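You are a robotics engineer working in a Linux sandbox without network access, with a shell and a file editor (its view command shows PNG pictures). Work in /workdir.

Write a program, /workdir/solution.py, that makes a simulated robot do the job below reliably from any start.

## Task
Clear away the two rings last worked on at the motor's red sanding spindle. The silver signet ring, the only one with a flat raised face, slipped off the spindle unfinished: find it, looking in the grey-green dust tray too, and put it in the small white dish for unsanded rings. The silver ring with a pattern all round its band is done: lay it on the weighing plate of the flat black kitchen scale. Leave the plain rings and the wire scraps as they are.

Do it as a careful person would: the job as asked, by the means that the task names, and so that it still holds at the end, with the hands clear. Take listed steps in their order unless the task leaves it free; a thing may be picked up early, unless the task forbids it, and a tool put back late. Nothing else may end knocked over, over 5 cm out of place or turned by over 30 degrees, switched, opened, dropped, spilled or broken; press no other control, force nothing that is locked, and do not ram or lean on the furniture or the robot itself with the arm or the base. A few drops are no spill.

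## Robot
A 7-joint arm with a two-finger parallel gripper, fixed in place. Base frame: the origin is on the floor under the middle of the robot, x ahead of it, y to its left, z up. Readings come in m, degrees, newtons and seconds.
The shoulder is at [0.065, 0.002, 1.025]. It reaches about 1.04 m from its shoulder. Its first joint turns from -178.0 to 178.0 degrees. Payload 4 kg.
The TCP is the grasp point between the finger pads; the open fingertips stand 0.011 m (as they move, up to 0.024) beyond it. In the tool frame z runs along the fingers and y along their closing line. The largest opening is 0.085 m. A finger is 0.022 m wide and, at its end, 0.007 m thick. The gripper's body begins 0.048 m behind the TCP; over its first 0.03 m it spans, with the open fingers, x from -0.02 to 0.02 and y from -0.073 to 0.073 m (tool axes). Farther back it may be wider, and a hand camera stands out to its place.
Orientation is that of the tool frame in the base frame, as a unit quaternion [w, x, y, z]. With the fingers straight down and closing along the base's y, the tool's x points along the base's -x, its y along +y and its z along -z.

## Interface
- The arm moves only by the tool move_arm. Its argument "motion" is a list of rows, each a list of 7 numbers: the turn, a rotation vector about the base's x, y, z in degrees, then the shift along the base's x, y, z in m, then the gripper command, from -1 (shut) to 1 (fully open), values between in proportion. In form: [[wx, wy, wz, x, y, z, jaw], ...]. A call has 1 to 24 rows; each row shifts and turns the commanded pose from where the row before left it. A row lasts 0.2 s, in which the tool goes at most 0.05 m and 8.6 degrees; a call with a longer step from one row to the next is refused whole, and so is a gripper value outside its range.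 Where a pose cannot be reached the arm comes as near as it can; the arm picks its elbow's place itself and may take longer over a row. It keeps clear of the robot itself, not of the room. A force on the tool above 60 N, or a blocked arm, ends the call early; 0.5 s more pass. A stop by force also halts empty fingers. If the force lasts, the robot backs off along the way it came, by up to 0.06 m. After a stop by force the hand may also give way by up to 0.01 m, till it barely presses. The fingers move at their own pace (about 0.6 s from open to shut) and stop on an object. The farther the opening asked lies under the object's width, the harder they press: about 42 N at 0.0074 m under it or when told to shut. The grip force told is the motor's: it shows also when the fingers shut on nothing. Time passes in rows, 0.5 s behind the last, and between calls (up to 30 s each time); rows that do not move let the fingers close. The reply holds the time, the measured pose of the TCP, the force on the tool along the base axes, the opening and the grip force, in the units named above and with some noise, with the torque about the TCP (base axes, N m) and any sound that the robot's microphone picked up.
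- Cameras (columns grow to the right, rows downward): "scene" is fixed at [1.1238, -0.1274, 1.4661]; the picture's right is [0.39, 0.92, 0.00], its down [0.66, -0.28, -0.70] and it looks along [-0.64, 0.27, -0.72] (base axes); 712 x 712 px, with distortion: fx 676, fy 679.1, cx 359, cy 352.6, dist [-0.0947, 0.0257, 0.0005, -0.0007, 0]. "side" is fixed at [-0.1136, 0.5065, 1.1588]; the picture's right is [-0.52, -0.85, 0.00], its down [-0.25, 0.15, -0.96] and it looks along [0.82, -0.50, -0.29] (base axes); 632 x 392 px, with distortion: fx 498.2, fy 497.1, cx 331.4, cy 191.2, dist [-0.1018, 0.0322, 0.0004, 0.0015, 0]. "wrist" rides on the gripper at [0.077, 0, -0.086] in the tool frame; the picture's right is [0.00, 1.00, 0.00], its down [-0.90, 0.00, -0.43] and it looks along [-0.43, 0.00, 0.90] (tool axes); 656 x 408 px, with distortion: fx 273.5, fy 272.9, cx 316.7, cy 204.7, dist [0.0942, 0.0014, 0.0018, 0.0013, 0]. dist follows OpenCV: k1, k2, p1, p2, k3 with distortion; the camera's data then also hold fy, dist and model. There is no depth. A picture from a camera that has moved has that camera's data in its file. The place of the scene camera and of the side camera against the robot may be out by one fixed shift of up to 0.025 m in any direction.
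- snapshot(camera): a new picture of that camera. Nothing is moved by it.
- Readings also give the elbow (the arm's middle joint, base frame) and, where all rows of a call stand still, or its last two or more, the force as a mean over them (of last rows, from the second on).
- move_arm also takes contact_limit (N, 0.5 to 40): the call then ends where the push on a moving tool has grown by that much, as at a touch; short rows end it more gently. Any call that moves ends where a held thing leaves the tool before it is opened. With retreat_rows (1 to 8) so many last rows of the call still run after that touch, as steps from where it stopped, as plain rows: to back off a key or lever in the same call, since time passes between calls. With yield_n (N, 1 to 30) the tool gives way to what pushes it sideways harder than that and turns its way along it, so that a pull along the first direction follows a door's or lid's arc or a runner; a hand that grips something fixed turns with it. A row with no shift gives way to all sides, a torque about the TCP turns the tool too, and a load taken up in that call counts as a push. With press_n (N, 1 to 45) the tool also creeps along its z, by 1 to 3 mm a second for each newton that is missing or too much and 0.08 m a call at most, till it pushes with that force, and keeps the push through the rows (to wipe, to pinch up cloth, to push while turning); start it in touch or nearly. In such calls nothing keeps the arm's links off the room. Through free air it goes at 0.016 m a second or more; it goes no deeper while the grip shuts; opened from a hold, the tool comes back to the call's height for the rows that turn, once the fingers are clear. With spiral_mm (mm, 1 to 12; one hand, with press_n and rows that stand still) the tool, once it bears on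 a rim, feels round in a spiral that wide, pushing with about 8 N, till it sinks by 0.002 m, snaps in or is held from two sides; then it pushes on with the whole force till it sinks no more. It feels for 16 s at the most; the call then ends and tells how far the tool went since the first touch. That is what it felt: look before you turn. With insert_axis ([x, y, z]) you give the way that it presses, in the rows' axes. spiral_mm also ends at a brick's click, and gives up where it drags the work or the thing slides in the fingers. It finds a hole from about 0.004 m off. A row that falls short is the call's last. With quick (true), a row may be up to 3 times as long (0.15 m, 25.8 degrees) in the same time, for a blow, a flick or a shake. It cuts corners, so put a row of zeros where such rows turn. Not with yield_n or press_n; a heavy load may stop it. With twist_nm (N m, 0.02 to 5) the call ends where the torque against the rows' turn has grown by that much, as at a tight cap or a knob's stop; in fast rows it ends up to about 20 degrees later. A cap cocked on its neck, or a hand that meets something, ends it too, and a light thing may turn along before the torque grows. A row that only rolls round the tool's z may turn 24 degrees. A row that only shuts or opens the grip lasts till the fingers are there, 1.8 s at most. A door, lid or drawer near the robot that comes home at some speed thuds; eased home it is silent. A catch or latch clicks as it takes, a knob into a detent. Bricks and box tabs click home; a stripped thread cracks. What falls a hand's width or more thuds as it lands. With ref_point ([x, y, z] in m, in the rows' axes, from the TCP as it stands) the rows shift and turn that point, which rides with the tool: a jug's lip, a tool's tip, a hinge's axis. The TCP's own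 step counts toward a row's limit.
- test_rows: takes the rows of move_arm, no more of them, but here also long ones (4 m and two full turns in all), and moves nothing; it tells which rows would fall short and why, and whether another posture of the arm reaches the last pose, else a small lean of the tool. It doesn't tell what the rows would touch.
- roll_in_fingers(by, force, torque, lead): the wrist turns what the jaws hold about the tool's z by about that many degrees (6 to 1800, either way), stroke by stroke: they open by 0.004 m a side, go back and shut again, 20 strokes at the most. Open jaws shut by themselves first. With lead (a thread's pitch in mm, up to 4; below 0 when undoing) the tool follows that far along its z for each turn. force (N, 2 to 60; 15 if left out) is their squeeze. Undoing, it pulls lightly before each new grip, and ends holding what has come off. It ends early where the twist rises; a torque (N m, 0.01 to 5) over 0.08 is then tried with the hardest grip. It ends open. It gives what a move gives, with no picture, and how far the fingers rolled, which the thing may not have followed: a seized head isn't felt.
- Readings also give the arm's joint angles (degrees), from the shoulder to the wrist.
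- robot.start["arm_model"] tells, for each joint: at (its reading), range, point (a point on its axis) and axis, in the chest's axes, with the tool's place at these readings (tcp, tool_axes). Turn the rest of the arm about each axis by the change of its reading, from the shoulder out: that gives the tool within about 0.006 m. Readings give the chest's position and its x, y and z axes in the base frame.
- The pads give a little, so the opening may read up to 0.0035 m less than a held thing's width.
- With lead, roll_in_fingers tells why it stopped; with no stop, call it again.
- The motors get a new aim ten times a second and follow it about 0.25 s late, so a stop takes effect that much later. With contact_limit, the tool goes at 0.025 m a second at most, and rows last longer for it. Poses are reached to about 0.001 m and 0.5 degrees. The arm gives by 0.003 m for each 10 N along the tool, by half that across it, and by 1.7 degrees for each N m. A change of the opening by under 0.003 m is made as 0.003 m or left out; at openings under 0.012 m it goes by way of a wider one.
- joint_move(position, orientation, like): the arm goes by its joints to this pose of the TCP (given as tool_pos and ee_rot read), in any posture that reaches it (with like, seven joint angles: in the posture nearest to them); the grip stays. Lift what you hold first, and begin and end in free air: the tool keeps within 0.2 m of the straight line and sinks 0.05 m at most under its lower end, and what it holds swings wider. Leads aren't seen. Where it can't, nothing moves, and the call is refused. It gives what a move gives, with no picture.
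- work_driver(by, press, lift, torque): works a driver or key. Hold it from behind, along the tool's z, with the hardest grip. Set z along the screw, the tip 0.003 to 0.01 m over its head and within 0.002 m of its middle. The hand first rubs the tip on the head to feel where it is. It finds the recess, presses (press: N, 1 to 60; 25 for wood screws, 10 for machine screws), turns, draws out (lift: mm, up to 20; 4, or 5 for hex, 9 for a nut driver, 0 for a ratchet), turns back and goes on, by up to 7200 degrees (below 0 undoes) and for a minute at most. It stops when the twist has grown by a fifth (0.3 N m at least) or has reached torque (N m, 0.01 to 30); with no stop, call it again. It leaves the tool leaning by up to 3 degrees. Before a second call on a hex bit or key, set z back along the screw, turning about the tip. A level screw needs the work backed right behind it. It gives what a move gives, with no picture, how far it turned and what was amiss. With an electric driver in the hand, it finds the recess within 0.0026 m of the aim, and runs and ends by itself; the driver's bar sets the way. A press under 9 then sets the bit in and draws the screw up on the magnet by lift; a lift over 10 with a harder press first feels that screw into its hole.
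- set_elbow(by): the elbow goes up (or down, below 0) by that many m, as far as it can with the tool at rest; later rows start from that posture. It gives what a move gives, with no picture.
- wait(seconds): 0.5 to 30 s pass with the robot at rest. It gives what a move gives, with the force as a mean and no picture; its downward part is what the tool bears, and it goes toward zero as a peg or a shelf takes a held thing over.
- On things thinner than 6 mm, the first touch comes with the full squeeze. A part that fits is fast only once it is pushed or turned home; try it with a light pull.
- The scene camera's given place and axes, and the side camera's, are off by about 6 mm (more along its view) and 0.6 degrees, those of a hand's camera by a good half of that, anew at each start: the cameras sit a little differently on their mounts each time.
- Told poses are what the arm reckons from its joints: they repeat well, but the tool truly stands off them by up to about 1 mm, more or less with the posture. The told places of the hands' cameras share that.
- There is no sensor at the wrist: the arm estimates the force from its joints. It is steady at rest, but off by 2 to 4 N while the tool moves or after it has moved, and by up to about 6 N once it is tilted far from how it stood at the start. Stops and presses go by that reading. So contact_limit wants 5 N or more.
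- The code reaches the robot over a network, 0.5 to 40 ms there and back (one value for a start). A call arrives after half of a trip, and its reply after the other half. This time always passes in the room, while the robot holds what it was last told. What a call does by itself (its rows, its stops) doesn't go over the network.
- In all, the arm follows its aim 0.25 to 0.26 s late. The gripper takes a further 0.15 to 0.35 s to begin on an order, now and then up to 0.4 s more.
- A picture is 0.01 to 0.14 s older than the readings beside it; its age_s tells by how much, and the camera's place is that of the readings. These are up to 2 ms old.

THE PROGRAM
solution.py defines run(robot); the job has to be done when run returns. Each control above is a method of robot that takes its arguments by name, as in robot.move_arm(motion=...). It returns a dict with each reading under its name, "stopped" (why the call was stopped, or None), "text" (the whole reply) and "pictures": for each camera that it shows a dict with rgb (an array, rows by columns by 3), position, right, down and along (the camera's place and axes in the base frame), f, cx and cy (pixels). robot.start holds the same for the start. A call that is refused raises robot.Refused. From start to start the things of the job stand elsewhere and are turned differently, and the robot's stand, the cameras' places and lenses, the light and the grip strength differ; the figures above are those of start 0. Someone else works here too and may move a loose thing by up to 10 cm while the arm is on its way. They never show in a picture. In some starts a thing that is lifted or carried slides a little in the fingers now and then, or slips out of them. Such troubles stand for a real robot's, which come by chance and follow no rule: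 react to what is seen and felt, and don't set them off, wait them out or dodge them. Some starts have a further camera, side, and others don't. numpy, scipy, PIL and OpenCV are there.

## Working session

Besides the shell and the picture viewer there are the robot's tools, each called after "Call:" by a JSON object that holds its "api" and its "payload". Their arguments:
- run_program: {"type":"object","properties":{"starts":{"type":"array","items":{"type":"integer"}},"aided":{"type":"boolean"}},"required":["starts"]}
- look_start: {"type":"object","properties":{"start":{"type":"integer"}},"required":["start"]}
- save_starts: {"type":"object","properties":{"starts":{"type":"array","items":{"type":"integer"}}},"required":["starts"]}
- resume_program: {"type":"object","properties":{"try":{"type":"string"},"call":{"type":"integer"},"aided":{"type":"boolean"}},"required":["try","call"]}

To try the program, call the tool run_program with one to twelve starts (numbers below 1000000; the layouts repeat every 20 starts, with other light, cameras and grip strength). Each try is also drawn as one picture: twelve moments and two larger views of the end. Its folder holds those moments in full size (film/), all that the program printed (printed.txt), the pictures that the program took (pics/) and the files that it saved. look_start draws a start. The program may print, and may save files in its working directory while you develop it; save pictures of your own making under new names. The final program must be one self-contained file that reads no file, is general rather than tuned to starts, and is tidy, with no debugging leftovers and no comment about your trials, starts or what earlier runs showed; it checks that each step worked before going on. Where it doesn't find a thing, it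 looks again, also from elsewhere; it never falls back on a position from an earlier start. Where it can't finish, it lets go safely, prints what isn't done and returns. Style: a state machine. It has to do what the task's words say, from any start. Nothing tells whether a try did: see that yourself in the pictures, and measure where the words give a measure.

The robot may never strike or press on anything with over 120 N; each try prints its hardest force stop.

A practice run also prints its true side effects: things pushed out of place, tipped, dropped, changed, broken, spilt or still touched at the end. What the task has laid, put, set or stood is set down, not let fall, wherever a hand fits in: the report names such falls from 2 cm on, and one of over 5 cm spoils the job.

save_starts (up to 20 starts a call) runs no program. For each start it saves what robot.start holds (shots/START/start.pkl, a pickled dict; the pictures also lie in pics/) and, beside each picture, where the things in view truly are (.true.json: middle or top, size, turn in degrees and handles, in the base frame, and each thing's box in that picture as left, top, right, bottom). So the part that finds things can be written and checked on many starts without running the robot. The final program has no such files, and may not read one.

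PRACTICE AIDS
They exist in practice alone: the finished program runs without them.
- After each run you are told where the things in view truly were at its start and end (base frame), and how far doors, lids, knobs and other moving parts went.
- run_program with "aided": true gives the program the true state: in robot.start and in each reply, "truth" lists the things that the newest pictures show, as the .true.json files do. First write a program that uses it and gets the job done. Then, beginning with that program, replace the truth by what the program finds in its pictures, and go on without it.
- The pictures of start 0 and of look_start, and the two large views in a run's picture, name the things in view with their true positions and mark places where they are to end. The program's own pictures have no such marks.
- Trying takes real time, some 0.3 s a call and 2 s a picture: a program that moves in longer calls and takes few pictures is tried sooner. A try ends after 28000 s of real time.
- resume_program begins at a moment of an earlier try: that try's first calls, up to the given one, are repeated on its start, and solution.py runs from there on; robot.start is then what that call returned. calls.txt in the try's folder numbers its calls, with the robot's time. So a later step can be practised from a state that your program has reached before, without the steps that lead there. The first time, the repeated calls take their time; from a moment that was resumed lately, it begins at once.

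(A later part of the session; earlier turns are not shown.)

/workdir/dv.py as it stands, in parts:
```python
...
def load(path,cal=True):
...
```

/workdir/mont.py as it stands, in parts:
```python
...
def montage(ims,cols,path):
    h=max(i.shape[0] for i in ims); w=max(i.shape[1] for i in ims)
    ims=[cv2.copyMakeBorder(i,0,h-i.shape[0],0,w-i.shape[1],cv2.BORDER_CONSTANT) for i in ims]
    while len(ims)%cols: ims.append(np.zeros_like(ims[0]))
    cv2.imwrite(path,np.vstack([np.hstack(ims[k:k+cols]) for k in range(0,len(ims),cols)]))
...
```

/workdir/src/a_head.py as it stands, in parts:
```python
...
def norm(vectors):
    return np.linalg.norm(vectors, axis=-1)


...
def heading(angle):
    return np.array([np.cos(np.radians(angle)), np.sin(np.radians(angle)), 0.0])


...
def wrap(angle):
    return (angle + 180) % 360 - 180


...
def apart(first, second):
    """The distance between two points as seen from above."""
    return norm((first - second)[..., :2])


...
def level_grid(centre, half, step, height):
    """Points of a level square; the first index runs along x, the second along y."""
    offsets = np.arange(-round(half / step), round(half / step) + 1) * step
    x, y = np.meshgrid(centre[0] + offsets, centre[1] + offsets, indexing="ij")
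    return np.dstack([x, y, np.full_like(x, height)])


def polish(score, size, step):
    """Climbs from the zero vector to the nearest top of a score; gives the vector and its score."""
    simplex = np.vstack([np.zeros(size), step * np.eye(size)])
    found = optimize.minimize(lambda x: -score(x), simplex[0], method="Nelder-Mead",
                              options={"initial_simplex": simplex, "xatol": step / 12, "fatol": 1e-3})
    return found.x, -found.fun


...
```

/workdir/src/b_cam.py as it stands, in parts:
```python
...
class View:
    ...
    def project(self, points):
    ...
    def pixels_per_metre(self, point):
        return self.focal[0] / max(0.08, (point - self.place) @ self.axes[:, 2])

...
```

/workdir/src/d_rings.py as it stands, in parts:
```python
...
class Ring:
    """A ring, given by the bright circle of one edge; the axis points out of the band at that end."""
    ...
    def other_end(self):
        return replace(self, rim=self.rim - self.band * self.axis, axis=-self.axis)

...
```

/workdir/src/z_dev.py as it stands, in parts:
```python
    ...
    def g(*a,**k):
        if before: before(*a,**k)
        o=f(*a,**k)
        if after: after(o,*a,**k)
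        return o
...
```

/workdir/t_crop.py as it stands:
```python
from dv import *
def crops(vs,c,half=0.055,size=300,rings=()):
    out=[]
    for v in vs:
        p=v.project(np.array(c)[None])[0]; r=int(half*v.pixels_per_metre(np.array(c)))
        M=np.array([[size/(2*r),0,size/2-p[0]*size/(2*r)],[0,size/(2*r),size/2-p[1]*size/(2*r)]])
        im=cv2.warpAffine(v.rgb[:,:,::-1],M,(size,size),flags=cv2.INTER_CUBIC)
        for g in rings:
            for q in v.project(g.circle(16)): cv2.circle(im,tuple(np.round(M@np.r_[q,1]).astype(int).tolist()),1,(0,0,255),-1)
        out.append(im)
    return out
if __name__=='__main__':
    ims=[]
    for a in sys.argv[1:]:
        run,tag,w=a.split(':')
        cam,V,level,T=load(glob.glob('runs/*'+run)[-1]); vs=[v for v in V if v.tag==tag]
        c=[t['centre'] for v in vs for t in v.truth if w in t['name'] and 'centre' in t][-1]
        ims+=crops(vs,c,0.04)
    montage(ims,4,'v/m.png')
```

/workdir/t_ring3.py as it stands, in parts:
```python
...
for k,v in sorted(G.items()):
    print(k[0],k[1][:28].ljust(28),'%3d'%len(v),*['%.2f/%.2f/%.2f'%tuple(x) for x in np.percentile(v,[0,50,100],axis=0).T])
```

```bash
cd /workdir && cat > t_edge.py <<'E'
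from t_crop import *
def cases(pat='runs/018_*'):
    for run in sorted(glob.glob(pat)):
        cam,V,level,T=load(run)
        for tag in dict.fromkeys(v.tag for v in V):
            if tag[:2] in('EC','EW'):
                vs=[v for v in V if v.tag==tag]; w='signet' if tag[2]=='s' else 'patterned'
                ts=[t for v in vs for t in v.truth if w in t['name'] and 'centre' in t]
                if ts and ts[-1]['centre'][2]>0.7: yield run,tag,vs,ts[-1],level
if __name__=='__main__':
    for run in sorted(glob.glob('runs/018_*')):
        ims=[]
        for _,tag,vs,t,level in cases(run):
            print(run[-6:],tag,len(vs),t['centre'],t['yaw'],t['tilt'],t['foot_top_z'])
            cs=crops(vs,t['centre'],0.03,150); ims+=cs+[np.zeros((150,150,3),np.uint8)]*(4-len(cs))
        montage(ims,8,'v/e%s.png'%run[-2:])
E
python3 t_edge.py; cat mont.py
```

```text
120002 ECs15 4 [0.647, 0.108, 0.772] 23.0 90 [0.758, 0.786]
120002 EWs19 4 [0.647, 0.108, 0.772] 23.0 90 [0.758, 0.786]
120002 ECs23 4 [0.58, 0.332, 0.776] 100.0 90 [0.762, 0.791]
120002 EWs27 4 [0.58, 0.332, 0.776] 100.0 90 [0.762, 0.791]
120002 ECs31 4 [0.585, 0.039, 0.772] 119.0 90 [0.758, 0.786]
120002 EWs35 4 [0.585, 0.039, 0.772] 119.0 90 [0.758, 0.786]
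120002 ECs39 4 [0.695, 0.008, 0.776] 14.0 90 [0.762, 0.79]
120002 EWs43 4 [0.695, 0.008, 0.776] 14.0 90 [0.762, 0.79]
120002 ECs47 4 [0.479, -0.187, 0.79] 45.0 90 [0.776, 0.804]
120002 EWs51 4 [0.479, -0.187, 0.79] 45.0 90 [0.776, 0.804]
120002 ECp63 4 [0.637, 0.126, 0.772] 54.0 90 [0.758, 0.786]
120002 EWp67 4 [0.637, 0.126, 0.772] 54.0 90 [0.758, 0.786]
120002 ECp71 4 [0.529, 0.352, 0.776] 63.0 90 [0.762, 0.79]
120002 EWp75 4 [0.529, 0.352, 0.776] 63.0 90 [0.762, 0.79]
120002 ECp79 4 [0.601, 0.063, 0.772] 81.0 90 [0.758, 0.786]
120002 EWp83 4 [0.601, 0.063, 0.772] 81.0 90 [0.758, 0.786]
120002 ECp87 4 [0.696, 0.007, 0.776] 111.0 90 [0.763, 0.789]
120002 EWp91 4 [0.696, 0.007, 0.776] 111.0 90 [0.763, 0.789]
120002 ECp95 4 [0.511, -0.14, 0.79] -170.0 90 [0.778, 0.802]
120002 EWp99 4 [0.511, -0.14, 0.79] -170.0 90 [0.778, 0.802]
120007 ECs15 4 [0.618, 0.106, 0.772] -129.0 90 [0.758, 0.786]
120007 EWs19 4 [0.618, 0.106, 0.772] -129.0 90 [0.758, 0.786]
120007 ECs23 4 [0.587, 0.335, 0.776] -85.0 90 [0.762, 0.791]
120007 EWs27 4 [0.587, 0.335, 0.776] -85.0 90 [0.762, 0.791]
120007 ECs31 4 [0.6, 0.048, 0.772] -21.0 90 [0.758, 0.786]
120007 EWs35 4 [0.6, 0.048, 0.772] -21.0 90 [0.758, 0.786]
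120007 ECs39 4 [0.691, -0.027, 0.776] -126.0 90 [0.762, 0.79]
120007 EWs43 4 [0.691, -0.027, 0.776] -126.0 90 [0.762, 0.79]
120007 ECs47 4 [0.481, -0.145, 0.79] -66.0 90 [0.776, 0.804]
120007 EWs51 4 [0.481, -0.145, 0.79] -66.0 90 [0.776, 0.804]
120007 ECp63 4 [0.628, 0.118, 0.772] 34.0 91 [0.758, 0.786]
120007 EWp67 4 [0.628, 0.118, 0.772] 34.0 91 [0.758, 0.786]
120007 ECp71 4 [0.561, 0.345, 0.777] -118.0 90 [0.763, 0.791]
120007 EWp75 4 [0.561, 0.345, 0.777] -118.0 90 [0.763, 0.791]
120007 ECp79 4 [0.585, 0.049, 0.772] -89.0 90 [0.758, 0.786]
120007 EWp83 4 [0.585, 0.049, 0.772] -89.0 90 [0.758, 0.786]
120007 ECp87 4 [0.69, -0.028, 0.776] -177.0 90 [0.763, 0.789]
120007 EWp91 4 [0.69, -0.028, 0.776] -177.0 90 [0.763, 0.789]
120013 ECs15 4 [0.55, 0.181, 0.772] -26.0 89 [0.756, 0.788]
120013 EWs19 4 [0.55, 0.181, 0.772] -26.0 89 [0.756, 0.788]
120013 ECs23 4 [0.508, 0.388, 0.776] -38.0 90 [0.76, 0.793]
120013 EWs27 4 [0.508, 0.388, 0.776] -38.0 90 [0.76, 0.793]
120013 ECs31 4 [0.538, 0.094, 0.772] -85.0 90 [0.755, 0.788]
120013 EWs35 4 [0.538, 0.094, 0.772] -85.0 90 [0.755, 0.788]
120013 ECs39 4 [0.629, 0.082, 0.776] -129.0 90 [0.759, 0.792]
120013 EWs43 4 [0.629, 0.082, 0.776] -129.0 90 [0.759, 0.792]
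120013 ECs47 4 [0.459, -0.106, 0.79] -84.0 90 [0.773, 0.806]
120013 EWs51 4 [0.459, -0.106, 0.79] -84.0 90 [0.773, 0.806]
120013 ECp63 4 [0.589, 0.159, 0.767] -42.0 0 [0.76, 0.774]
120013 EWp67 4 [0.589, 0.159, 0.767] -42.0 0 [0.76, 0.774]
120013 ECp71 4 [0.505, 0.38, 0.777] 7.0 90 [0.761, 0.792]
120013 EWp75 4 [0.505, 0.38, 0.777] 7.0 90 [0.761, 0.792]
120013 ECp79 4 [0.537, 0.093, 0.772] 100.0 90 [0.756, 0.788]
120013 EWp83 4 [0.537, 0.093, 0.772] 100.0 90 [0.756, 0.788]
120013 ECp87 4 [0.629, 0.083, 0.776] 52.0 90 [0.763, 0.789]
120013 EWp91 4 [0.629, 0.083, 0.776] 52.0 90 [0.763, 0.789]
120013 ECp95 4 [0.432, -0.083, 0.79] -91.0 90 [0.777, 0.803]
120013 EWp99 4 [0.432, -0.083, 0.79] -91.0 90 [0.777, 0.803]
import sys,pickle,cv2,numpy as np
def montage(ims,cols,path):
    h=max(i.shape[0] for i in ims); w=max(i.shape[1] for i in ims)
    ims=[cv2.copyMakeBorder(i,0,h-i.shape[0],0,w-i.shape[1],cv2.BORDER_CONSTANT) for i in ims]
    while len(ims)%cols: ims.append(np.zeros_like(ims[0]))
    cv2.imwrite(path,np.vstack([np.hstack(ims[k:k+cols]) for k in range(0,len(ims),cols)]))
if __name__=='__main__':
    L=pickle.load(open(sys.argv[1]+'/log.pkl','rb'))
    ims=[l['pic']['rgb'][:,:,::-1].copy() for l in L if l['pic']['rgb'].shape[1]==656]
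    montage(ims,3,'v/m.png')
```

View /workdir/v/e02.png

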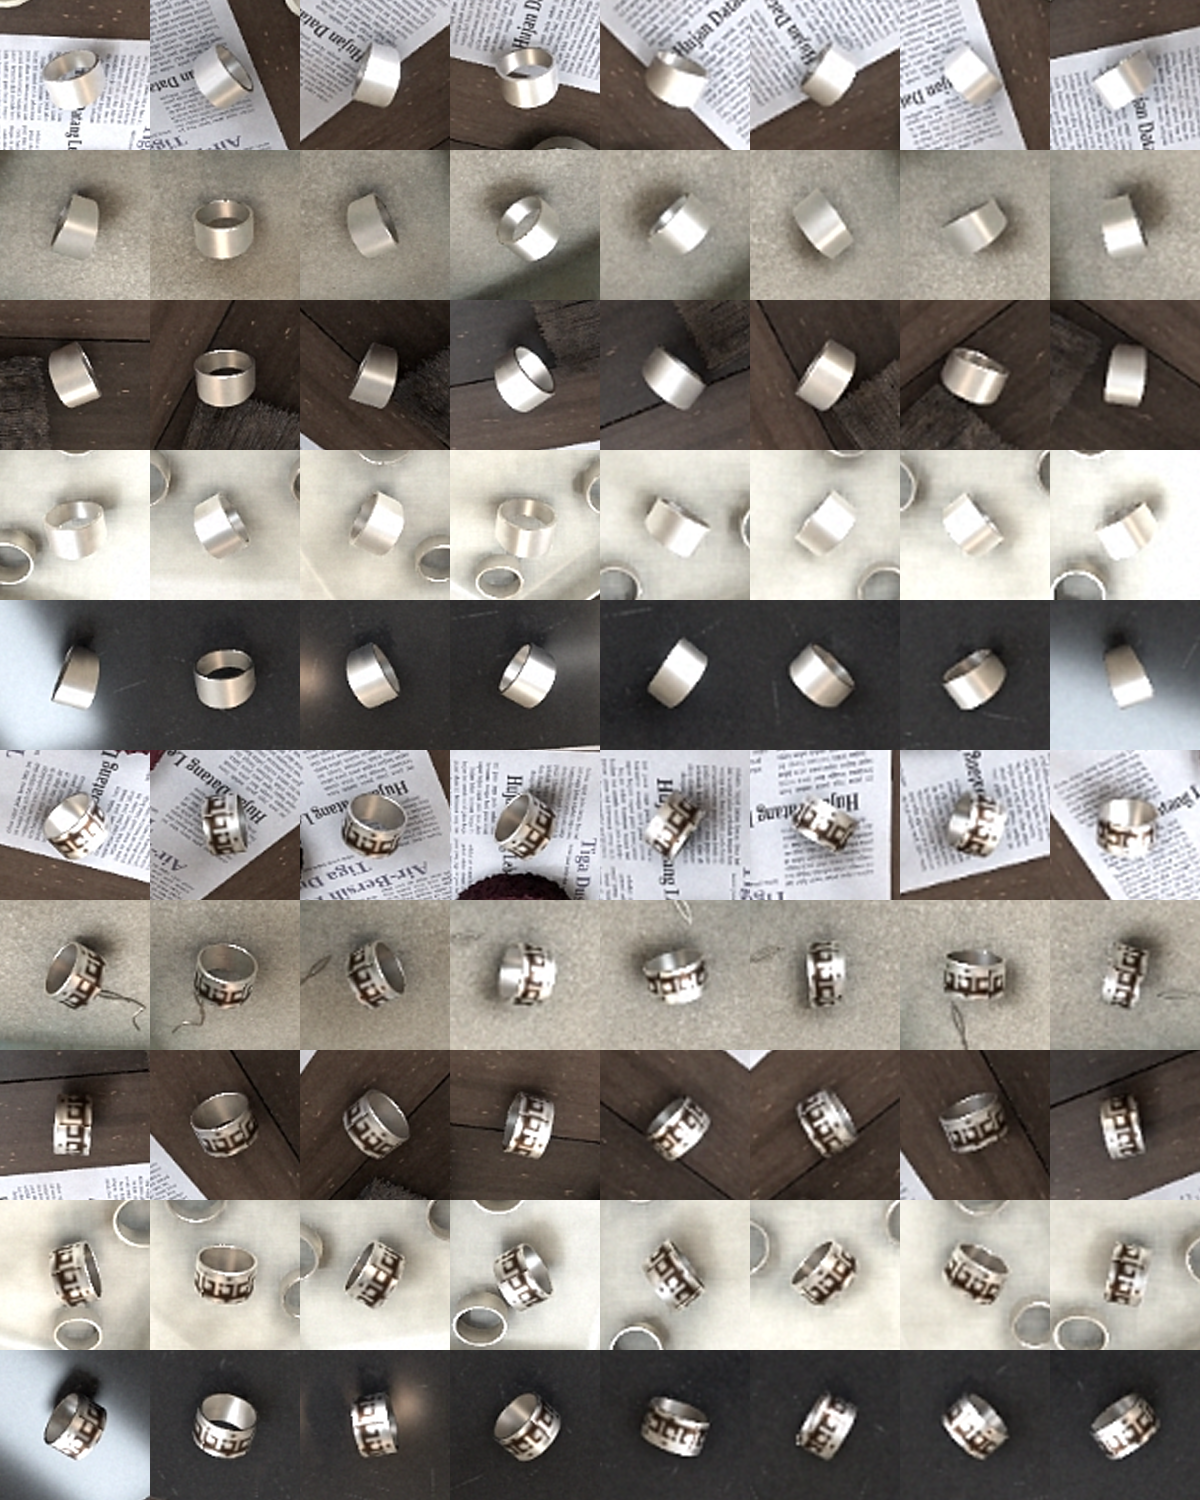

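View /workdir/v/e13.png

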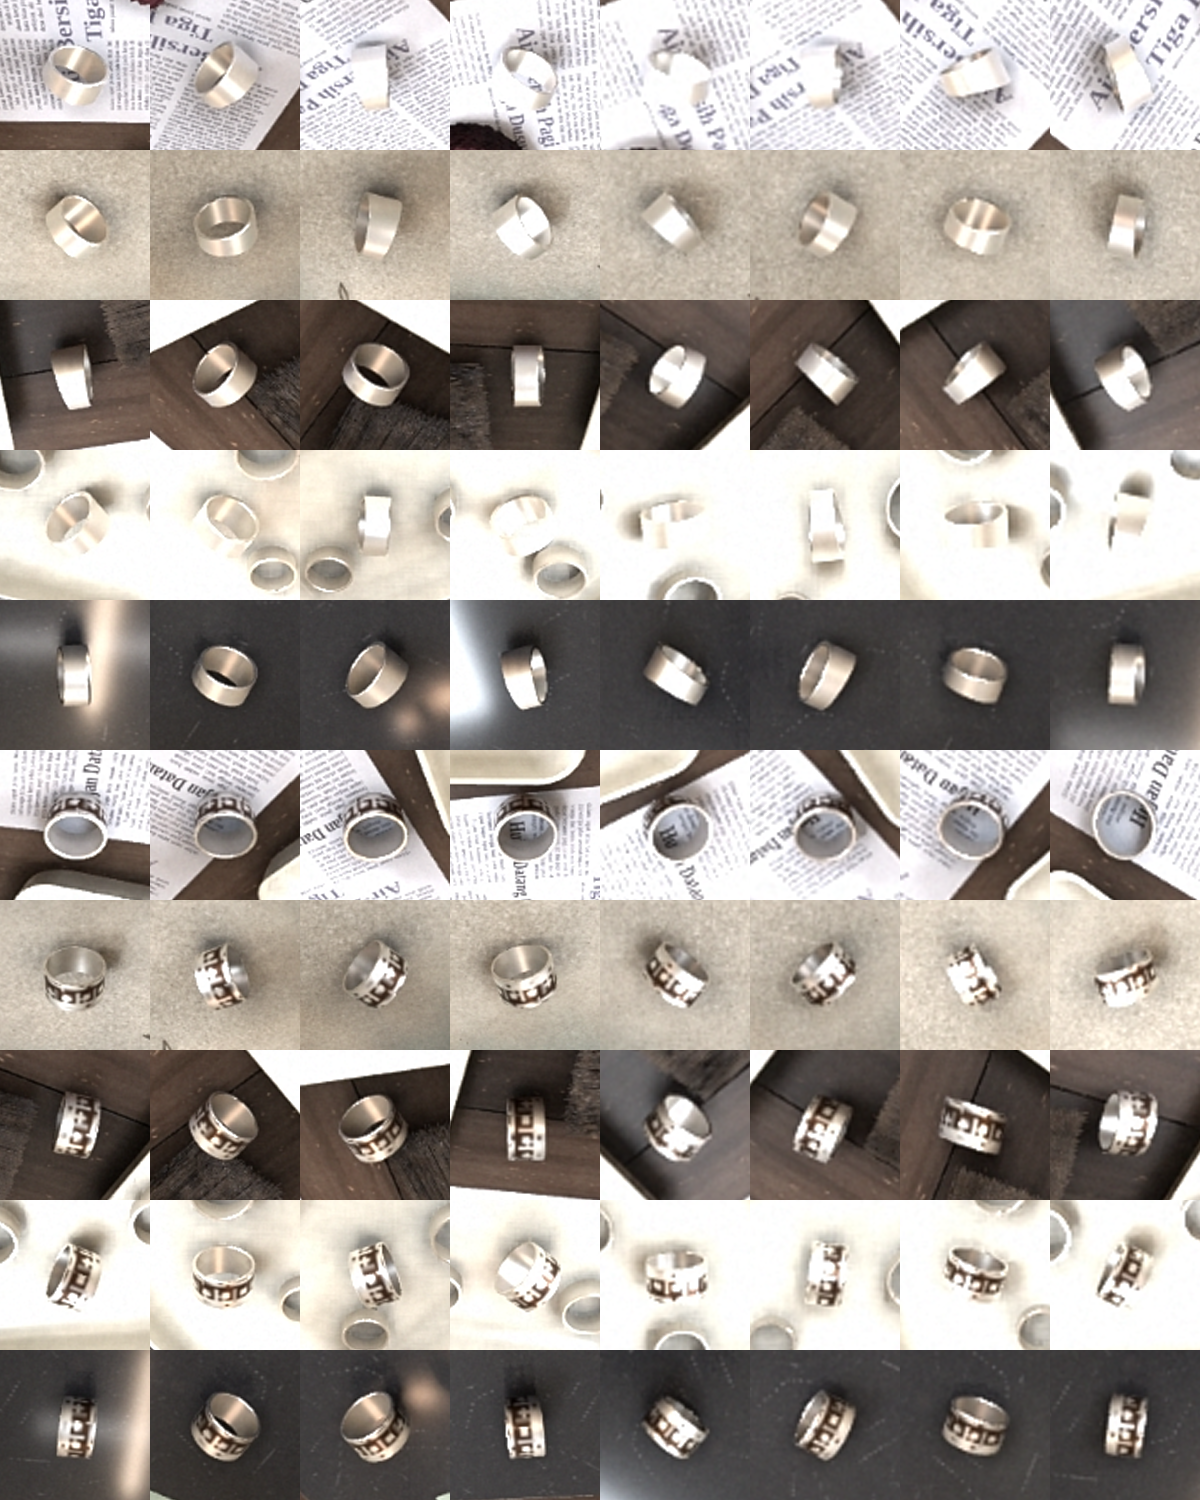

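```bash
cd /workdir && cat > t_edge2.py <<'E'
from t_edge import *
from S import *
import S
def edge_directions(image,soft):
    slope = (cv2.Sobel(image, -1, 1, 0) + 1j * cv2.Sobel(image, -1, 0, 1)) / 8
    edge = slope ** 2 / (np.abs(slope) ** 2 + soft ** 2)
    return np.dstack([edge.real,edge.imag]).astype(np.float32)
P=dict(blur=0.0004,soft=0.015,post=0.0004)
def emap(view,target,post=None):
    s=view.pixels_per_metre(target)
    e=edge_directions(cv2.GaussianBlur(view.log_grey,(0,0),max(0.6,P['blur']*s)),P['soft'])
    return cv2.GaussianBlur(e,(0,0),(post or P['post'])*s)
ANG=np.radians(np.r_[np.linspace(-90,270,21),270,np.linspace(270,450,11),450,450])[:,None]
END=np.r_[[0.5]*21,0,[-0.5]*11,0,0.5][:,None]
def match(views,maps,middles,axis,radius,band):
    tot=cnt=0
    for view,edges in zip(views,maps):
        sight=(view.place-middles)[:,None]
        side=np.cross(axis,sight); side/=norm(side)[...,None]
        path=middles[:,None]+radius*(np.cos(ANG)*np.cross(side,axis)+np.sin(ANG)*side)+band*END*np.sign(sight@axis)[...,None]*axis
        px=view.project(path); steps=np.diff(px,axis=1)@[1,1j]; mids=(px[:,1:]+px[:,:-1])/2
        v=cv2.remap(edges,mids,None,cv2.INTER_LINEAR)@[1,1j]; seen=cv2.remap(view.unhidden,mids,None,cv2.INTER_NEAREST)
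        L=np.abs(steps)+1e-6
        tot=tot-np.sum(seen*(v*np.conj(steps)**2).real/L,axis=1)/L.sum(axis=1)
    return tot/len(views)
def find(views,centre,half,floor,step=0.002):
    grid=level_grid(centre,half,step,0); pts=grid.reshape(-1,3); pts[:,2]=floor+0.012
    maps=[emap(v,centre,0.0007) for v in views]
    yaws=np.arange(0,180,15)
    sc=np.array([match(views,maps,pts,heading(y),0.0119,0.0125).reshape(grid.shape[:2]) for y in yaws])
    best=sc.max(0); peaks=np.argwhere(best==ndimage.maximum_filter(best,7)); peaks=sorted(peaks,key=lambda p:-best[tuple(p)])[:5]
    maps=[emap(v,centre) for v in views]; out=[]
    for x,y in peaks:
        m,yaw=grid[x,y],yaws[sc[:,x,y].argmax()]
        f=lambda b:match(views,maps,(m+0.001*b[:3])[None],heading(yaw+5*b[3]),0.0119+0.0005*np.clip(b[4],-4,1.5),0.0125+0.001*np.clip(b[5],-4,2.5))[0]
        b,top=polish(f,6,0.8); out.append((top,best[x,y],m+0.001*b[:3],yaw+5*b[3],11.9+.5*np.clip(b[4],-4,1.5),12.5+np.clip(b[5],-4,2.5)))
    return sorted(out,key=lambda o:-o[0])
if __name__=='__main__':
    for run,tag,vs,t,level in cases():
        c=np.array(t['centre']); t0=time.time(); floor=level+(0.017 if c[2]>0.785 else 0.003 if c[2]>0.774 else 0)
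        o=find(vs,c+[0.011,-0.007,0],0.07 if tag[1]=='C' else 0.1,floor)
        good=[x for x in o if apart(x[2],c)<0.005]; bad=[x for x in o if apart(x[2],c)>0.012]
        print(run[-2:],tag[:3],t['tilt'],*( ['%.2f/%.2f'%good[0][:2],np.round(1e3*(good[0][2]-c),1),'yaw%4.0f r%.1f b%.1f'%(wrap(2*(good[0][3]-t['yaw']-90))/2,*good[0][4:])] if good else ['MISS']),'false %.2f/%.2f'%(bad[0][0],max(b[1] for b in bad)) if bad else '','%.1fs'%(time.time()-t0))
E
python3 t_edge2.py
```

```text
02 ECs 90 0.56/0.36 [0.9 0.9 0.7] yaw   3 r10.9 b13.1 false 0.32/0.27 1.1s
02 EWs 90 0.58/0.31 [0.5 0.2 2.5] yaw   1 r10.2 b13.6 false 0.44/0.32 1.9s
02 ECs 90 0.53/0.33 [-0.2  0.9  0.2] yaw  -2 r11.6 b13.6 false 0.41/0.26 1.0s
02 EWs 90 0.54/0.31 [ 0.8 -2.1  2.9] yaw  -3 r9.9 b12.8 false 0.46/0.40 1.7s
02 ECs 90 0.70/0.44 [0.5 0.7 1.9] yaw   1 r10.2 b13.5 false 0.29/0.20 1.0s
02 EWs 90 0.81/0.52 [0.3 1.  2.7] yaw   1 r9.9 b13.4 false 0.46/0.36 1.7s
02 ECs 90 0.51/0.36 [ 0.1  1.  -0.6] yaw  -1 r11.9 b13.9 false 0.34/0.26 1.0s
02 EWs 90 0.61/0.42 [-0.2  0.7  2.9] yaw  -0 r10.5 b13.6 false 0.49/0.35 1.8s
02 ECs 90 0.72/0.45 [0.7 0.9 1.9] yaw   0 r10.1 b13.2 false 0.32/0.21 1.1s
02 EWs 90 0.78/0.51 [-0.2  0.1  2.9] yaw   1 r9.9 b13.5 false 0.41/0.33 2.0s
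02 ECp 90 0.54/0.40 [ 0.5 -0.2  0.4] yaw   2 r11.4 b13.3 false 0.32/0.24 1.1s
02 EWp 90 0.47/0.30 [0.6 0.3 0.5] yaw   3 r11.6 b13.5 false 0.41/0.33 2.0s
02 ECp 90 0.60/0.45 [ 1.4 -0.4  0.1] yaw   0 r11.9 b12.2 false 0.25/0.18 1.1s
02 EWp 90 0.50/0.38 [ 1.4 -0.6 -0.7] yaw   0 r12.0 b12.1 false 0.36/0.30 1.9s
02 ECp 90 0.69/0.44 [ 1.1 -0.1  0.3] yaw   0 r11.8 b14.1 false 0.30/0.23 1.1s
02 EWp 90 0.56/0.39 [2.9 0.1 1.1] yaw   2 r12.1 b11.1 false 0.48/0.37 2.0s
02 ECp 90 0.59/0.43 [ 1.1  0.9 -0.4] yaw   1 r11.8 b12.0 false 0.37/0.29 1.0s
02 EWp 90 0.61/0.40 [1.9 0.9 0.1] yaw  -1 r11.9 b11.9 false 0.50/0.33 1.9s
02 ECp 90 0.60/0.43 [ 0.6 -1.  -0. ] yaw  -2 r12.1 b11.7 false 0.25/0.18 1.0s
02 EWp 90 0.66/0.48 [-0.1  0.2  0.1] yaw  -1 r11.9 b13.9 false 0.36/0.28 1.9s
07 ECs 90 0.40/0.29 [ 1.2 -1.5  2.4] yaw -11 r11.3 b13.9 false 0.29/0.21 0.9s
07 EWs 90 0.41/0.30 [ 1.5 -2.4  1.1] yaw  -4 r11.3 b13.9 false 0.44/0.35 1.8s
07 ECs 90 0.58/0.35 [ 0.7 -0.8  1.1] yaw   1 r11.9 b9.9 false 0.40/0.24 1.1s
07 EWs 90 0.41/0.28 [-1.1 -1.3  0.6] yaw   0 r11.3 b14.3 false 0.38/0.32 1.9s
07 ECs 90 0.75/0.52 [ 0.9 -1.2  0.4] yaw  -2 r11.2 b11.9 false 0.36/0.28 1.1s
07 EWs 90 0.67/0.47 [ 1.  -1.7 -0.8] yaw  -2 r11.2 b12.0 false 0.49/0.34 1.9s
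07 ECs 90 0.39/0.28 [-0.6 -0.6  0.4] yaw   9 r10.7 b15.0 false 0.35/0.27 1.0s
07 EWs 90 0.45/0.31 [ 1.3 -1.2  0.6] yaw   0 r11.5 b11.1 false 0.45/0.38 1.8s
07 ECs 90 0.62/0.41 [-0.  -0.1  1. ] yaw  -1 r11.7 b10.3 false 0.24/0.16 1.0s
07 EWs 90 0.58/0.44 [-0.7 -0.9  1.6] yaw   2 r10.7 b12.6 false 0.55/0.31 1.9s
07 ECp 91 0.46/0.32 [ 0.2 -0.9  1.3] yaw  -4 r11.7 b13.7 false 0.34/0.22 1.0s
07 EWp 91 0.45/0.33 [ 0.6 -1.   0.9] yaw  -1 r12.1 b12.3 false 0.39/0.30 1.7s
07 ECp 90 0.54/0.43 [ 1.  -1.7  0.6] yaw  -2 r11.7 b13.1 false 0.34/0.29 1.0s
07 EWp 90 0.47/0.37 [ 1.2 -0.8 -0.2] yaw  -4 r11.9 b13.0 false 0.45/0.39 1.7s
07 ECp 90 0.65/0.47 [ 0.5 -0.4  1.1] yaw   0 r11.9 b13.9 false 0.35/0.27 0.9s
07 EWp 90 0.70/0.50 [ 0.5 -0.9  0.9] yaw  -0 r12.0 b13.8 false 0.39/0.31 1.7s
07 ECp 90 0.52/0.39 [ 0.6 -0.9  1.3] yaw   1 r11.7 b13.9 false 0.37/0.25 1.0s
07 EWp 90 0.60/0.45 [ 1.  -2.   1.6] yaw  -1 r12.0 b11.4 false 0.51/0.37 1.7s
13 ECs 89 0.49/0.39 [0.7 1.1 1.1] yaw  -4 r11.8 b11.6 false 0.36/0.27 0.9s
13 EWs 89 0.44/0.33 [0.7 1.2 2.1] yaw  -4 r11.5 b11.7 false 0.39/0.31 2.2s
13 ECs 90 0.57/0.35 [0.4 0.3 1.4] yaw   2 r11.7 b10.5 false 0.29/0.23 1.1s
13 EWs 90 0.47/0.40 [1.3 0.7 0.5] yaw  -6 r11.7 b12.0 false 0.43/0.38 2.1s
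13 ECs 90 0.69/0.55 [1.3 0.8 1.2] yaw  -1 r11.6 b11.2 false 0.41/0.32 1.0s
13 EWs 90 0.64/0.48 [ 1.2  1.  -0.9] yaw   2 r10.9 b12.1 false 0.40/0.33 1.8s
13 ECs 90 0.47/0.32 [-0.7 -0.1  0. ] yaw   3 r11.5 b11.5 false 0.32/0.25 1.0s
13 EWs 90 MISS false 0.40/0.33 1.8s
13 ECs 90 0.60/0.50 [1.  0.7 1.4] yaw  -2 r11.1 b12.6 false 0.27/0.22 1.0s
13 EWs 90 0.67/0.55 [0.6 0.5 0.4] yaw  -3 r11.2 b12.9 false 0.37/0.28 1.8s
13 ECp 0 0.33/0.18 [-0.2 -2.4  6.4] yaw  29 r9.9 b15.0 false 0.22/0.18 1.0s
13 EWp 0 MISS false 0.41/0.35 1.8s
13 ECp 90 0.52/0.35 [0.1 1.7 0.1] yaw   5 r12.2 b11.7 false 0.27/0.24 1.0s
13 EWp 90 0.53/0.34 [0.2 0.6 0.5] yaw   4 r12.2 b13.8 false 0.45/0.37 1.8s
13 ECp 90 0.74/0.51 [-0.   0.8  1.1] yaw   0 r11.8 b14.0 false 0.35/0.28 0.9s
13 EWp 90 0.61/0.48 [-1.3  0.1  3.5] yaw  -6 r12.2 b12.3 false 0.56/0.29 1.8s
13 ECp 90 0.47/0.36 [0.1 1.1 0.8] yaw  -2 r12.0 b11.4 false 0.32/0.28 1.0s
13 EWp 90 0.48/0.33 [0.2 0.2 1.2] yaw  -4 r12.0 b13.7 false 0.35/0.27 1.7s
13 ECp 90 0.67/0.49 [-0.6 -0.1 -0.3] yaw  -2 r12.7 b11.6 false 0.34/0.23 1.0s
13 EWp 90 0.63/0.48 [-0.7  0.4 -0.3] yaw  -0 r12.4 b11.5 false 0.41/0.33 1.7s
```

```bash
cd /workdir && cat > t_edge3.py <<'E'
from t_edge2 import *
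import t_edge2
def parts(views,maps,middles,axis,radius,band):
    A=0
    for view,edges in zip(views,maps):
        sight=(view.place-middles)[:,None]
        side=np.cross(axis,sight); side/=norm(side)[...,None]
        path=middles[:,None]+radius*(np.cos(ANG)*np.cross(side,axis)+np.sin(ANG)*side)+band*END*np.sign(sight@axis)[...,None]*axis
        px=view.project(path); steps=np.diff(px,axis=1)@[1,1j]; mids=(px[:,1:]+px[:,:-1])/2
        v=cv2.remap(edges,mids,None,cv2.INTER_LINEAR)@[1,1j]; seen=cv2.remap(view.unhidden,mids,None,cv2.INTER_NEAREST)
        L=np.abs(steps)+1e-6; w=seen*L/L.sum(axis=1,keepdims=True); d=-(steps/L)**2
        m=(v*np.conj(d)).real
        # part explained by one direction only
        mv=np.sum(w*v,axis=1); md=np.sum(w*d,axis=1)
        A=A+np.array([np.sum(w*m,axis=1),np.abs(mv),(mv*np.conj(md)).real,np.abs(np.sum(w*m*d,axis=1))])
    return A/len(views)
CS=[c for c in cases() if c[3]['tilt']>80]
def evaluate(comb,show=None):
    R={'C':[],'W':[]}; ims=[]
    for run,tag,vs,t,level in CS:
        c=np.array(t['centre']); floor=level+(0.017 if c[2]>0.785 else 0.003 if c[2]>0.774 else 0)
        key=(run,tag,tuple(P.values()))
        grid=level_grid(c+[0.011,-0.007,0],0.07 if tag[1]=='C' else 0.1,0.002,floor+0.012); yaws=np.arange(0,180,15)
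        if key not in CACHE:
            maps=[emap(v,c,0.0007) for v in vs]
            CACHE[key]=np.array([parts(vs,maps,grid.reshape(-1,3),heading(y),0.0117,0.0125).reshape(4,*grid.shape[:2]) for y in yaws]).astype(np.float32)
        sc=comb(*CACHE[key].transpose(1,0,2,3)); best=sc.max(0)
        peaks=np.argwhere(best==ndimage.maximum_filter(best,7)); peaks=sorted(peaks,key=lambda p:-best[tuple(p)])[:4]
        maps=[emap(v,c) for v in vs]; out=[]
        for x,y in peaks:
            m,yaw=grid[x,y],yaws[sc[:,x,y].argmax()]
            b,top=polish(lambda b:comb(*parts(vs,maps,(m+0.001*np.r_[b[:2],0])[None],heading(yaw+5*b[2]),0.0117,0.0125+0.001*np.clip(b[3],-3,2)))[0],4,0.8)
            out.append((top,m+0.001*np.r_[b[:2],0],yaw+5*b[2]))
        out.sort(key=lambda o:-o[0])
        good=[x for x in out if apart(x[1],c)<0.005]; bad=[x for x in out if apart(x[1],c)>0.012]
        R[tag[1]].append((good[0][0] if good else 0,bad[0][0] if bad else 0,apart(good[0][1],c)*1e3 if good else 0,abs(wrap(2*(good[0][2]-t['yaw']-90))/2) if good else 0))
        if bad:
            a=heading(bad[0][2]); g=Ring(bad[0][1]+0.006*a,a,0.0117); ims.append((bad[0][0],crops(vs[:1],bad[0][1],0.035,150,[g,g.other_end()])[0],tag[1]))
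    for k in R:
        r=np.array(R[k]); print(k,'true',np.round(np.sort(r[:,0])[:7],2),'med %.2f'%np.median(r[:,0]),'false',np.round(np.sort(r[:,1])[::-1][:6],2),'med %.2f'%np.median(r[:,1]),'wins',(r[:,0]>r[:,1]).sum(),len(r),'err',r[:,2].max().round(1),r[:,3].max().round())
    if show: montage([i[1] for i in sorted(ims,key=lambda i:-i[0])[:24]],8,show)
CACHE={}
if __name__=='__main__':
    for n,f in dict(plain=lambda a,b,c,d:a,cov=lambda a,b,c,d:a-c,uni=lambda a,b,c,d:a-0.5*b,uni1=lambda a,b,c,d:a-b,bal=lambda a,b,c,d:a-d,both=lambda a,b,c,d:a-c-0.3*b).items():
        print(n); evaluate(f,'v/f_%s.png'%n)
E
python3 t_edge3.py
```

```text
plain
C true [0.35 0.36 0.45 0.46 0.46 0.46 0.48] med 0.55 false [0.39 0.37 0.36 0.36 0.35 0.34] med 0.31 wins 28 28 err 2.2 7.0
W true [0.   0.   0.   0.41 0.43 0.43 0.45] med 0.52 false [0.47 0.47 0.45 0.44 0.44 0.44] med 0.40 wins 25 28 err 2.2 9.0
cov
C true [0.41 0.41 0.41 0.43 0.43 0.43 0.44] med 0.50 false [0.35 0.34 0.33 0.33 0.32 0.32] med 0.25 wins 28 28 err 1.8 6.0
W true [0.   0.29 0.34 0.36 0.36 0.38 0.39] med 0.45 false [0.44 0.43 0.42 0.42 0.41 0.39] med 0.34 wins 24 28 err 2.7 75.0
uni
C true [0.37 0.37 0.37 0.39 0.39 0.4  0.4 ] med 0.46 false [0.31 0.3  0.28 0.26 0.25 0.25] med 0.20 wins 28 28 err 2.2 9.0
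W true [0.27 0.32 0.34 0.34 0.34 0.35 0.35] med 0.41 false [0.39 0.38 0.33 0.33 0.32 0.32] med 0.28 wins 28 28 err 2.7 75.0
uni1
C true [0.28 0.29 0.31 0.31 0.35 0.35 0.35] med 0.39 false [0.27 0.25 0.24 0.21 0.2  0.2 ] med 0.15 wins 28 28 err 1.7 8.0
W true [0.   0.   0.16 0.23 0.24 0.26 0.26] med 0.34 false [0.34 0.32 0.31 0.3  0.29 0.28] med 0.25 wins 24 28 err 4.9 74.0
bal
C true [0.31 0.31 0.32 0.33 0.34 0.35 0.36] med 0.40 false [0.28 0.27 0.26 0.26 0.26 0.25] med 0.16 wins 28 28 err 1.6 8.0
W true [0.   0.   0.   0.   0.19 0.22 0.24] med 0.33 false [0.36 0.35 0.33 0.33 0.33 0.32] med 0.28 wins 19 28 err 2.6 73.0
both
C true [0.37 0.37 0.38 0.38 0.39 0.39 0.39] med 0.45 false [0.32 0.29 0.29 0.28 0.28 0.28] med 0.20 wins 28 28 err 1.7 8.0
W true [0.27 0.29 0.3  0.31 0.32 0.32 0.32] med 0.39 false [0.41 0.39 0.39 0.36 0.36 0.35] med 0.31 wins 25 28 err 4.3 84.0
```

View /workdir/v/f_uni.png

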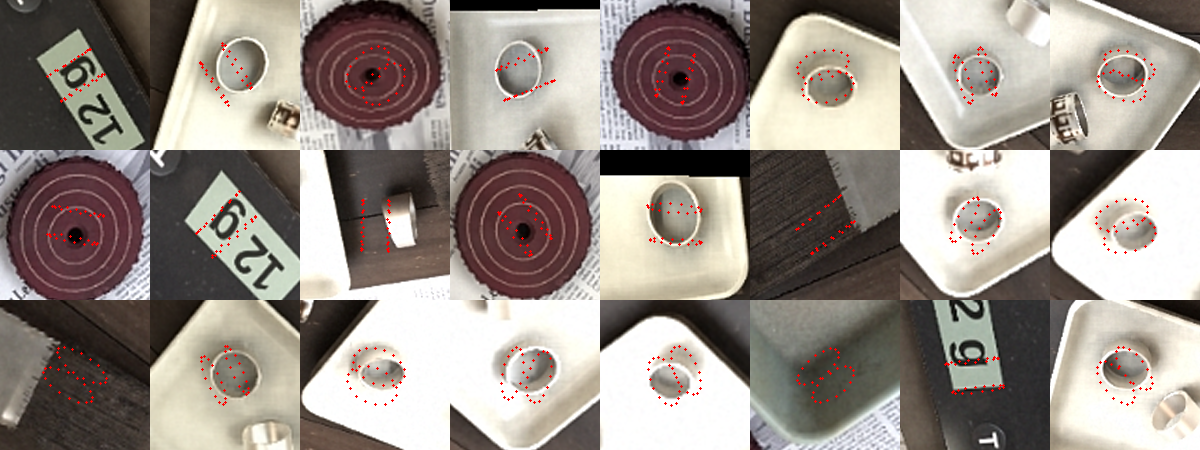

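```bash
cd /workdir && grep -B3 "move False {'pace': 0.045" runs/015_start106001/notes.txt | cut -c1-260; python3 - <<'E'
import pickle
s=pickle.load(open('shots/0/start.pkl','rb'))
for j in s['arm_model']['joints'] if isinstance(s['arm_model'],dict) and 'joints' in s['arm_model'] else s['arm_model']: print(j)
E
cat ed.py
```

```text
  box white dish 0.44 [0.636 0.339 0.761] 91
  rings at [0.796 0.224 0.761] 0.12 4 level 0.7615
== SEARCH signet ring t 620.3 cpu 148 pic 156
  move False {'pace': 0.045} [0.159, 0.6955, 0.9456] None w 0.0853 [0.0, -3.4, 0.0] [82.1, 70.8, 2.1, 2.2, -1.4, 106.2, -132.0]
--
== SEARCH signet ring t 684.7 cpu 160 pic 172
  rings at [0.116 0.564 0.761] 0.11 6 level 0.7615
== SEARCH signet ring t 704.0 cpu 164 pic 178
  move False {'pace': 0.045} [0.2305, 0.7143, 0.8991] None w 0.0853 [-1.9, -1.4, 0.9] [78.7, 74.8, 24.7, 1.2, -19.9, 100.0, 119.2]
--
== SEARCH signet ring t 739.9 cpu 169 pic 188
  rings at [0.796 0.224 0.761] 0.11 6 level 0.7615
== SEARCH signet ring t 759.2 cpu 172 pic 194
  move False {'pace': 0.045} [0.0607, 0.7196, 0.8992] None w 0.0853 [-2.4, 1.4, -0.1] [93.2, 74.2, 50.7, 2.3, -45.0, 102.9, 104.4]
at
range
point
axis
slides
tcp
tool_axes
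def edit(path,*pairs):
    s=open(path).read()
    for a,b in pairs:
        assert a in s,(path,a)
        s=s.replace(a,b)
    open(path,'w').write(s)
```

```bash
cd /workdir && python3 - <<'E'
import glob,re,numpy as np,collections
D=collections.defaultdict(list)
for p in sorted(glob.glob('runs/*/notes.txt')):
    first={}; st=''
    for l in open(p):
        if l.startswith('=='): st=l.split()[1]
        m=re.match(r'  box (.*) (\d\.\d\d) \[(.*)\] (-?\d+)',l)
        if m:
            k=m[1]; c=np.array(m[3].split(),float); first.setdefault(k,c)
            ok=np.linalg.norm(c-first[k])<0.012
            D[k,st if st in('SURVEY','CHECK_GOAL','FIND_GOAL','TAKE_STOCK','EXAMINE') else 'other',ok].append(float(m[2]))
for k in sorted(D): v=np.sort(D[k]); print(k,len(v),v[:5] if k[2] else v[::-1][:6],np.median(v))
E
```

```text
('blue dish', 'CHECK_GOAL', np.False_) 2 [0.29 0.27] 0.28
('blue dish', 'CHECK_GOAL', np.True_) 89 [0.27 0.27 0.28 0.28 0.29] 0.56
('blue dish', 'EXAMINE', np.True_) 1 [0.33] 0.33
('blue dish', 'FIND_GOAL', np.True_) 2 [0.41 0.81] 0.61
('blue dish', 'SURVEY', np.True_) 38 [0.82 0.82 0.83 0.83 0.83] 0.85
('blue dish', 'other', np.True_) 11 [0.35 0.71 0.77 0.79 0.81] 0.82
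('dust tray', 'EXAMINE', np.False_) 4 [0.23 0.22 0.22 0.21] 0.22
('dust tray', 'EXAMINE', np.True_) 90 [0.16 0.17 0.2  0.2  0.2 ] 0.555
('dust tray', 'SURVEY', np.True_) 38 [0.45 0.55 0.56 0.57 0.57] 0.635
('dust tray', 'TAKE_STOCK', np.True_) 18 [0.45 0.46 0.55 0.55 0.57] 0.6
('dust tray', 'other', np.False_) 1 [0.15] 0.15
('dust tray', 'other', np.True_) 66 [0.16 0.23 0.31 0.36 0.48] 0.59
('kitchen scale', 'CHECK_GOAL', np.True_) 63 [0.63 0.63 0.63 0.63 0.63] 0.66
('kitchen scale', 'EXAMINE', np.True_) 2 [0.49 0.66] 0.575
('kitchen scale', 'SURVEY', np.True_) 38 [0.59 0.6  0.61 0.61 0.61] 0.64
('kitchen scale', 'other', np.True_) 12 [0.54 0.58 0.6  0.62 0.63] 0.655
('white dish', 'CHECK_GOAL', np.True_) 91 [0.81 0.82 0.82 0.83 0.83] 0.9
('white dish', 'EXAMINE', np.True_) 2 [0.84 0.91] 0.875
('white dish', 'FIND_GOAL', np.True_) 3 [0.85 0.86 0.91] 0.86
('white dish', 'SURVEY', np.True_) 38 [0.81 0.84 0.86 0.86 0.87] 0.895
('white dish', 'other', np.False_) 2 [0.44 0.37] 0.405
('white dish', 'other', np.True_) 13 [0.84 0.87 0.87 0.87 0.88] 0.89
```

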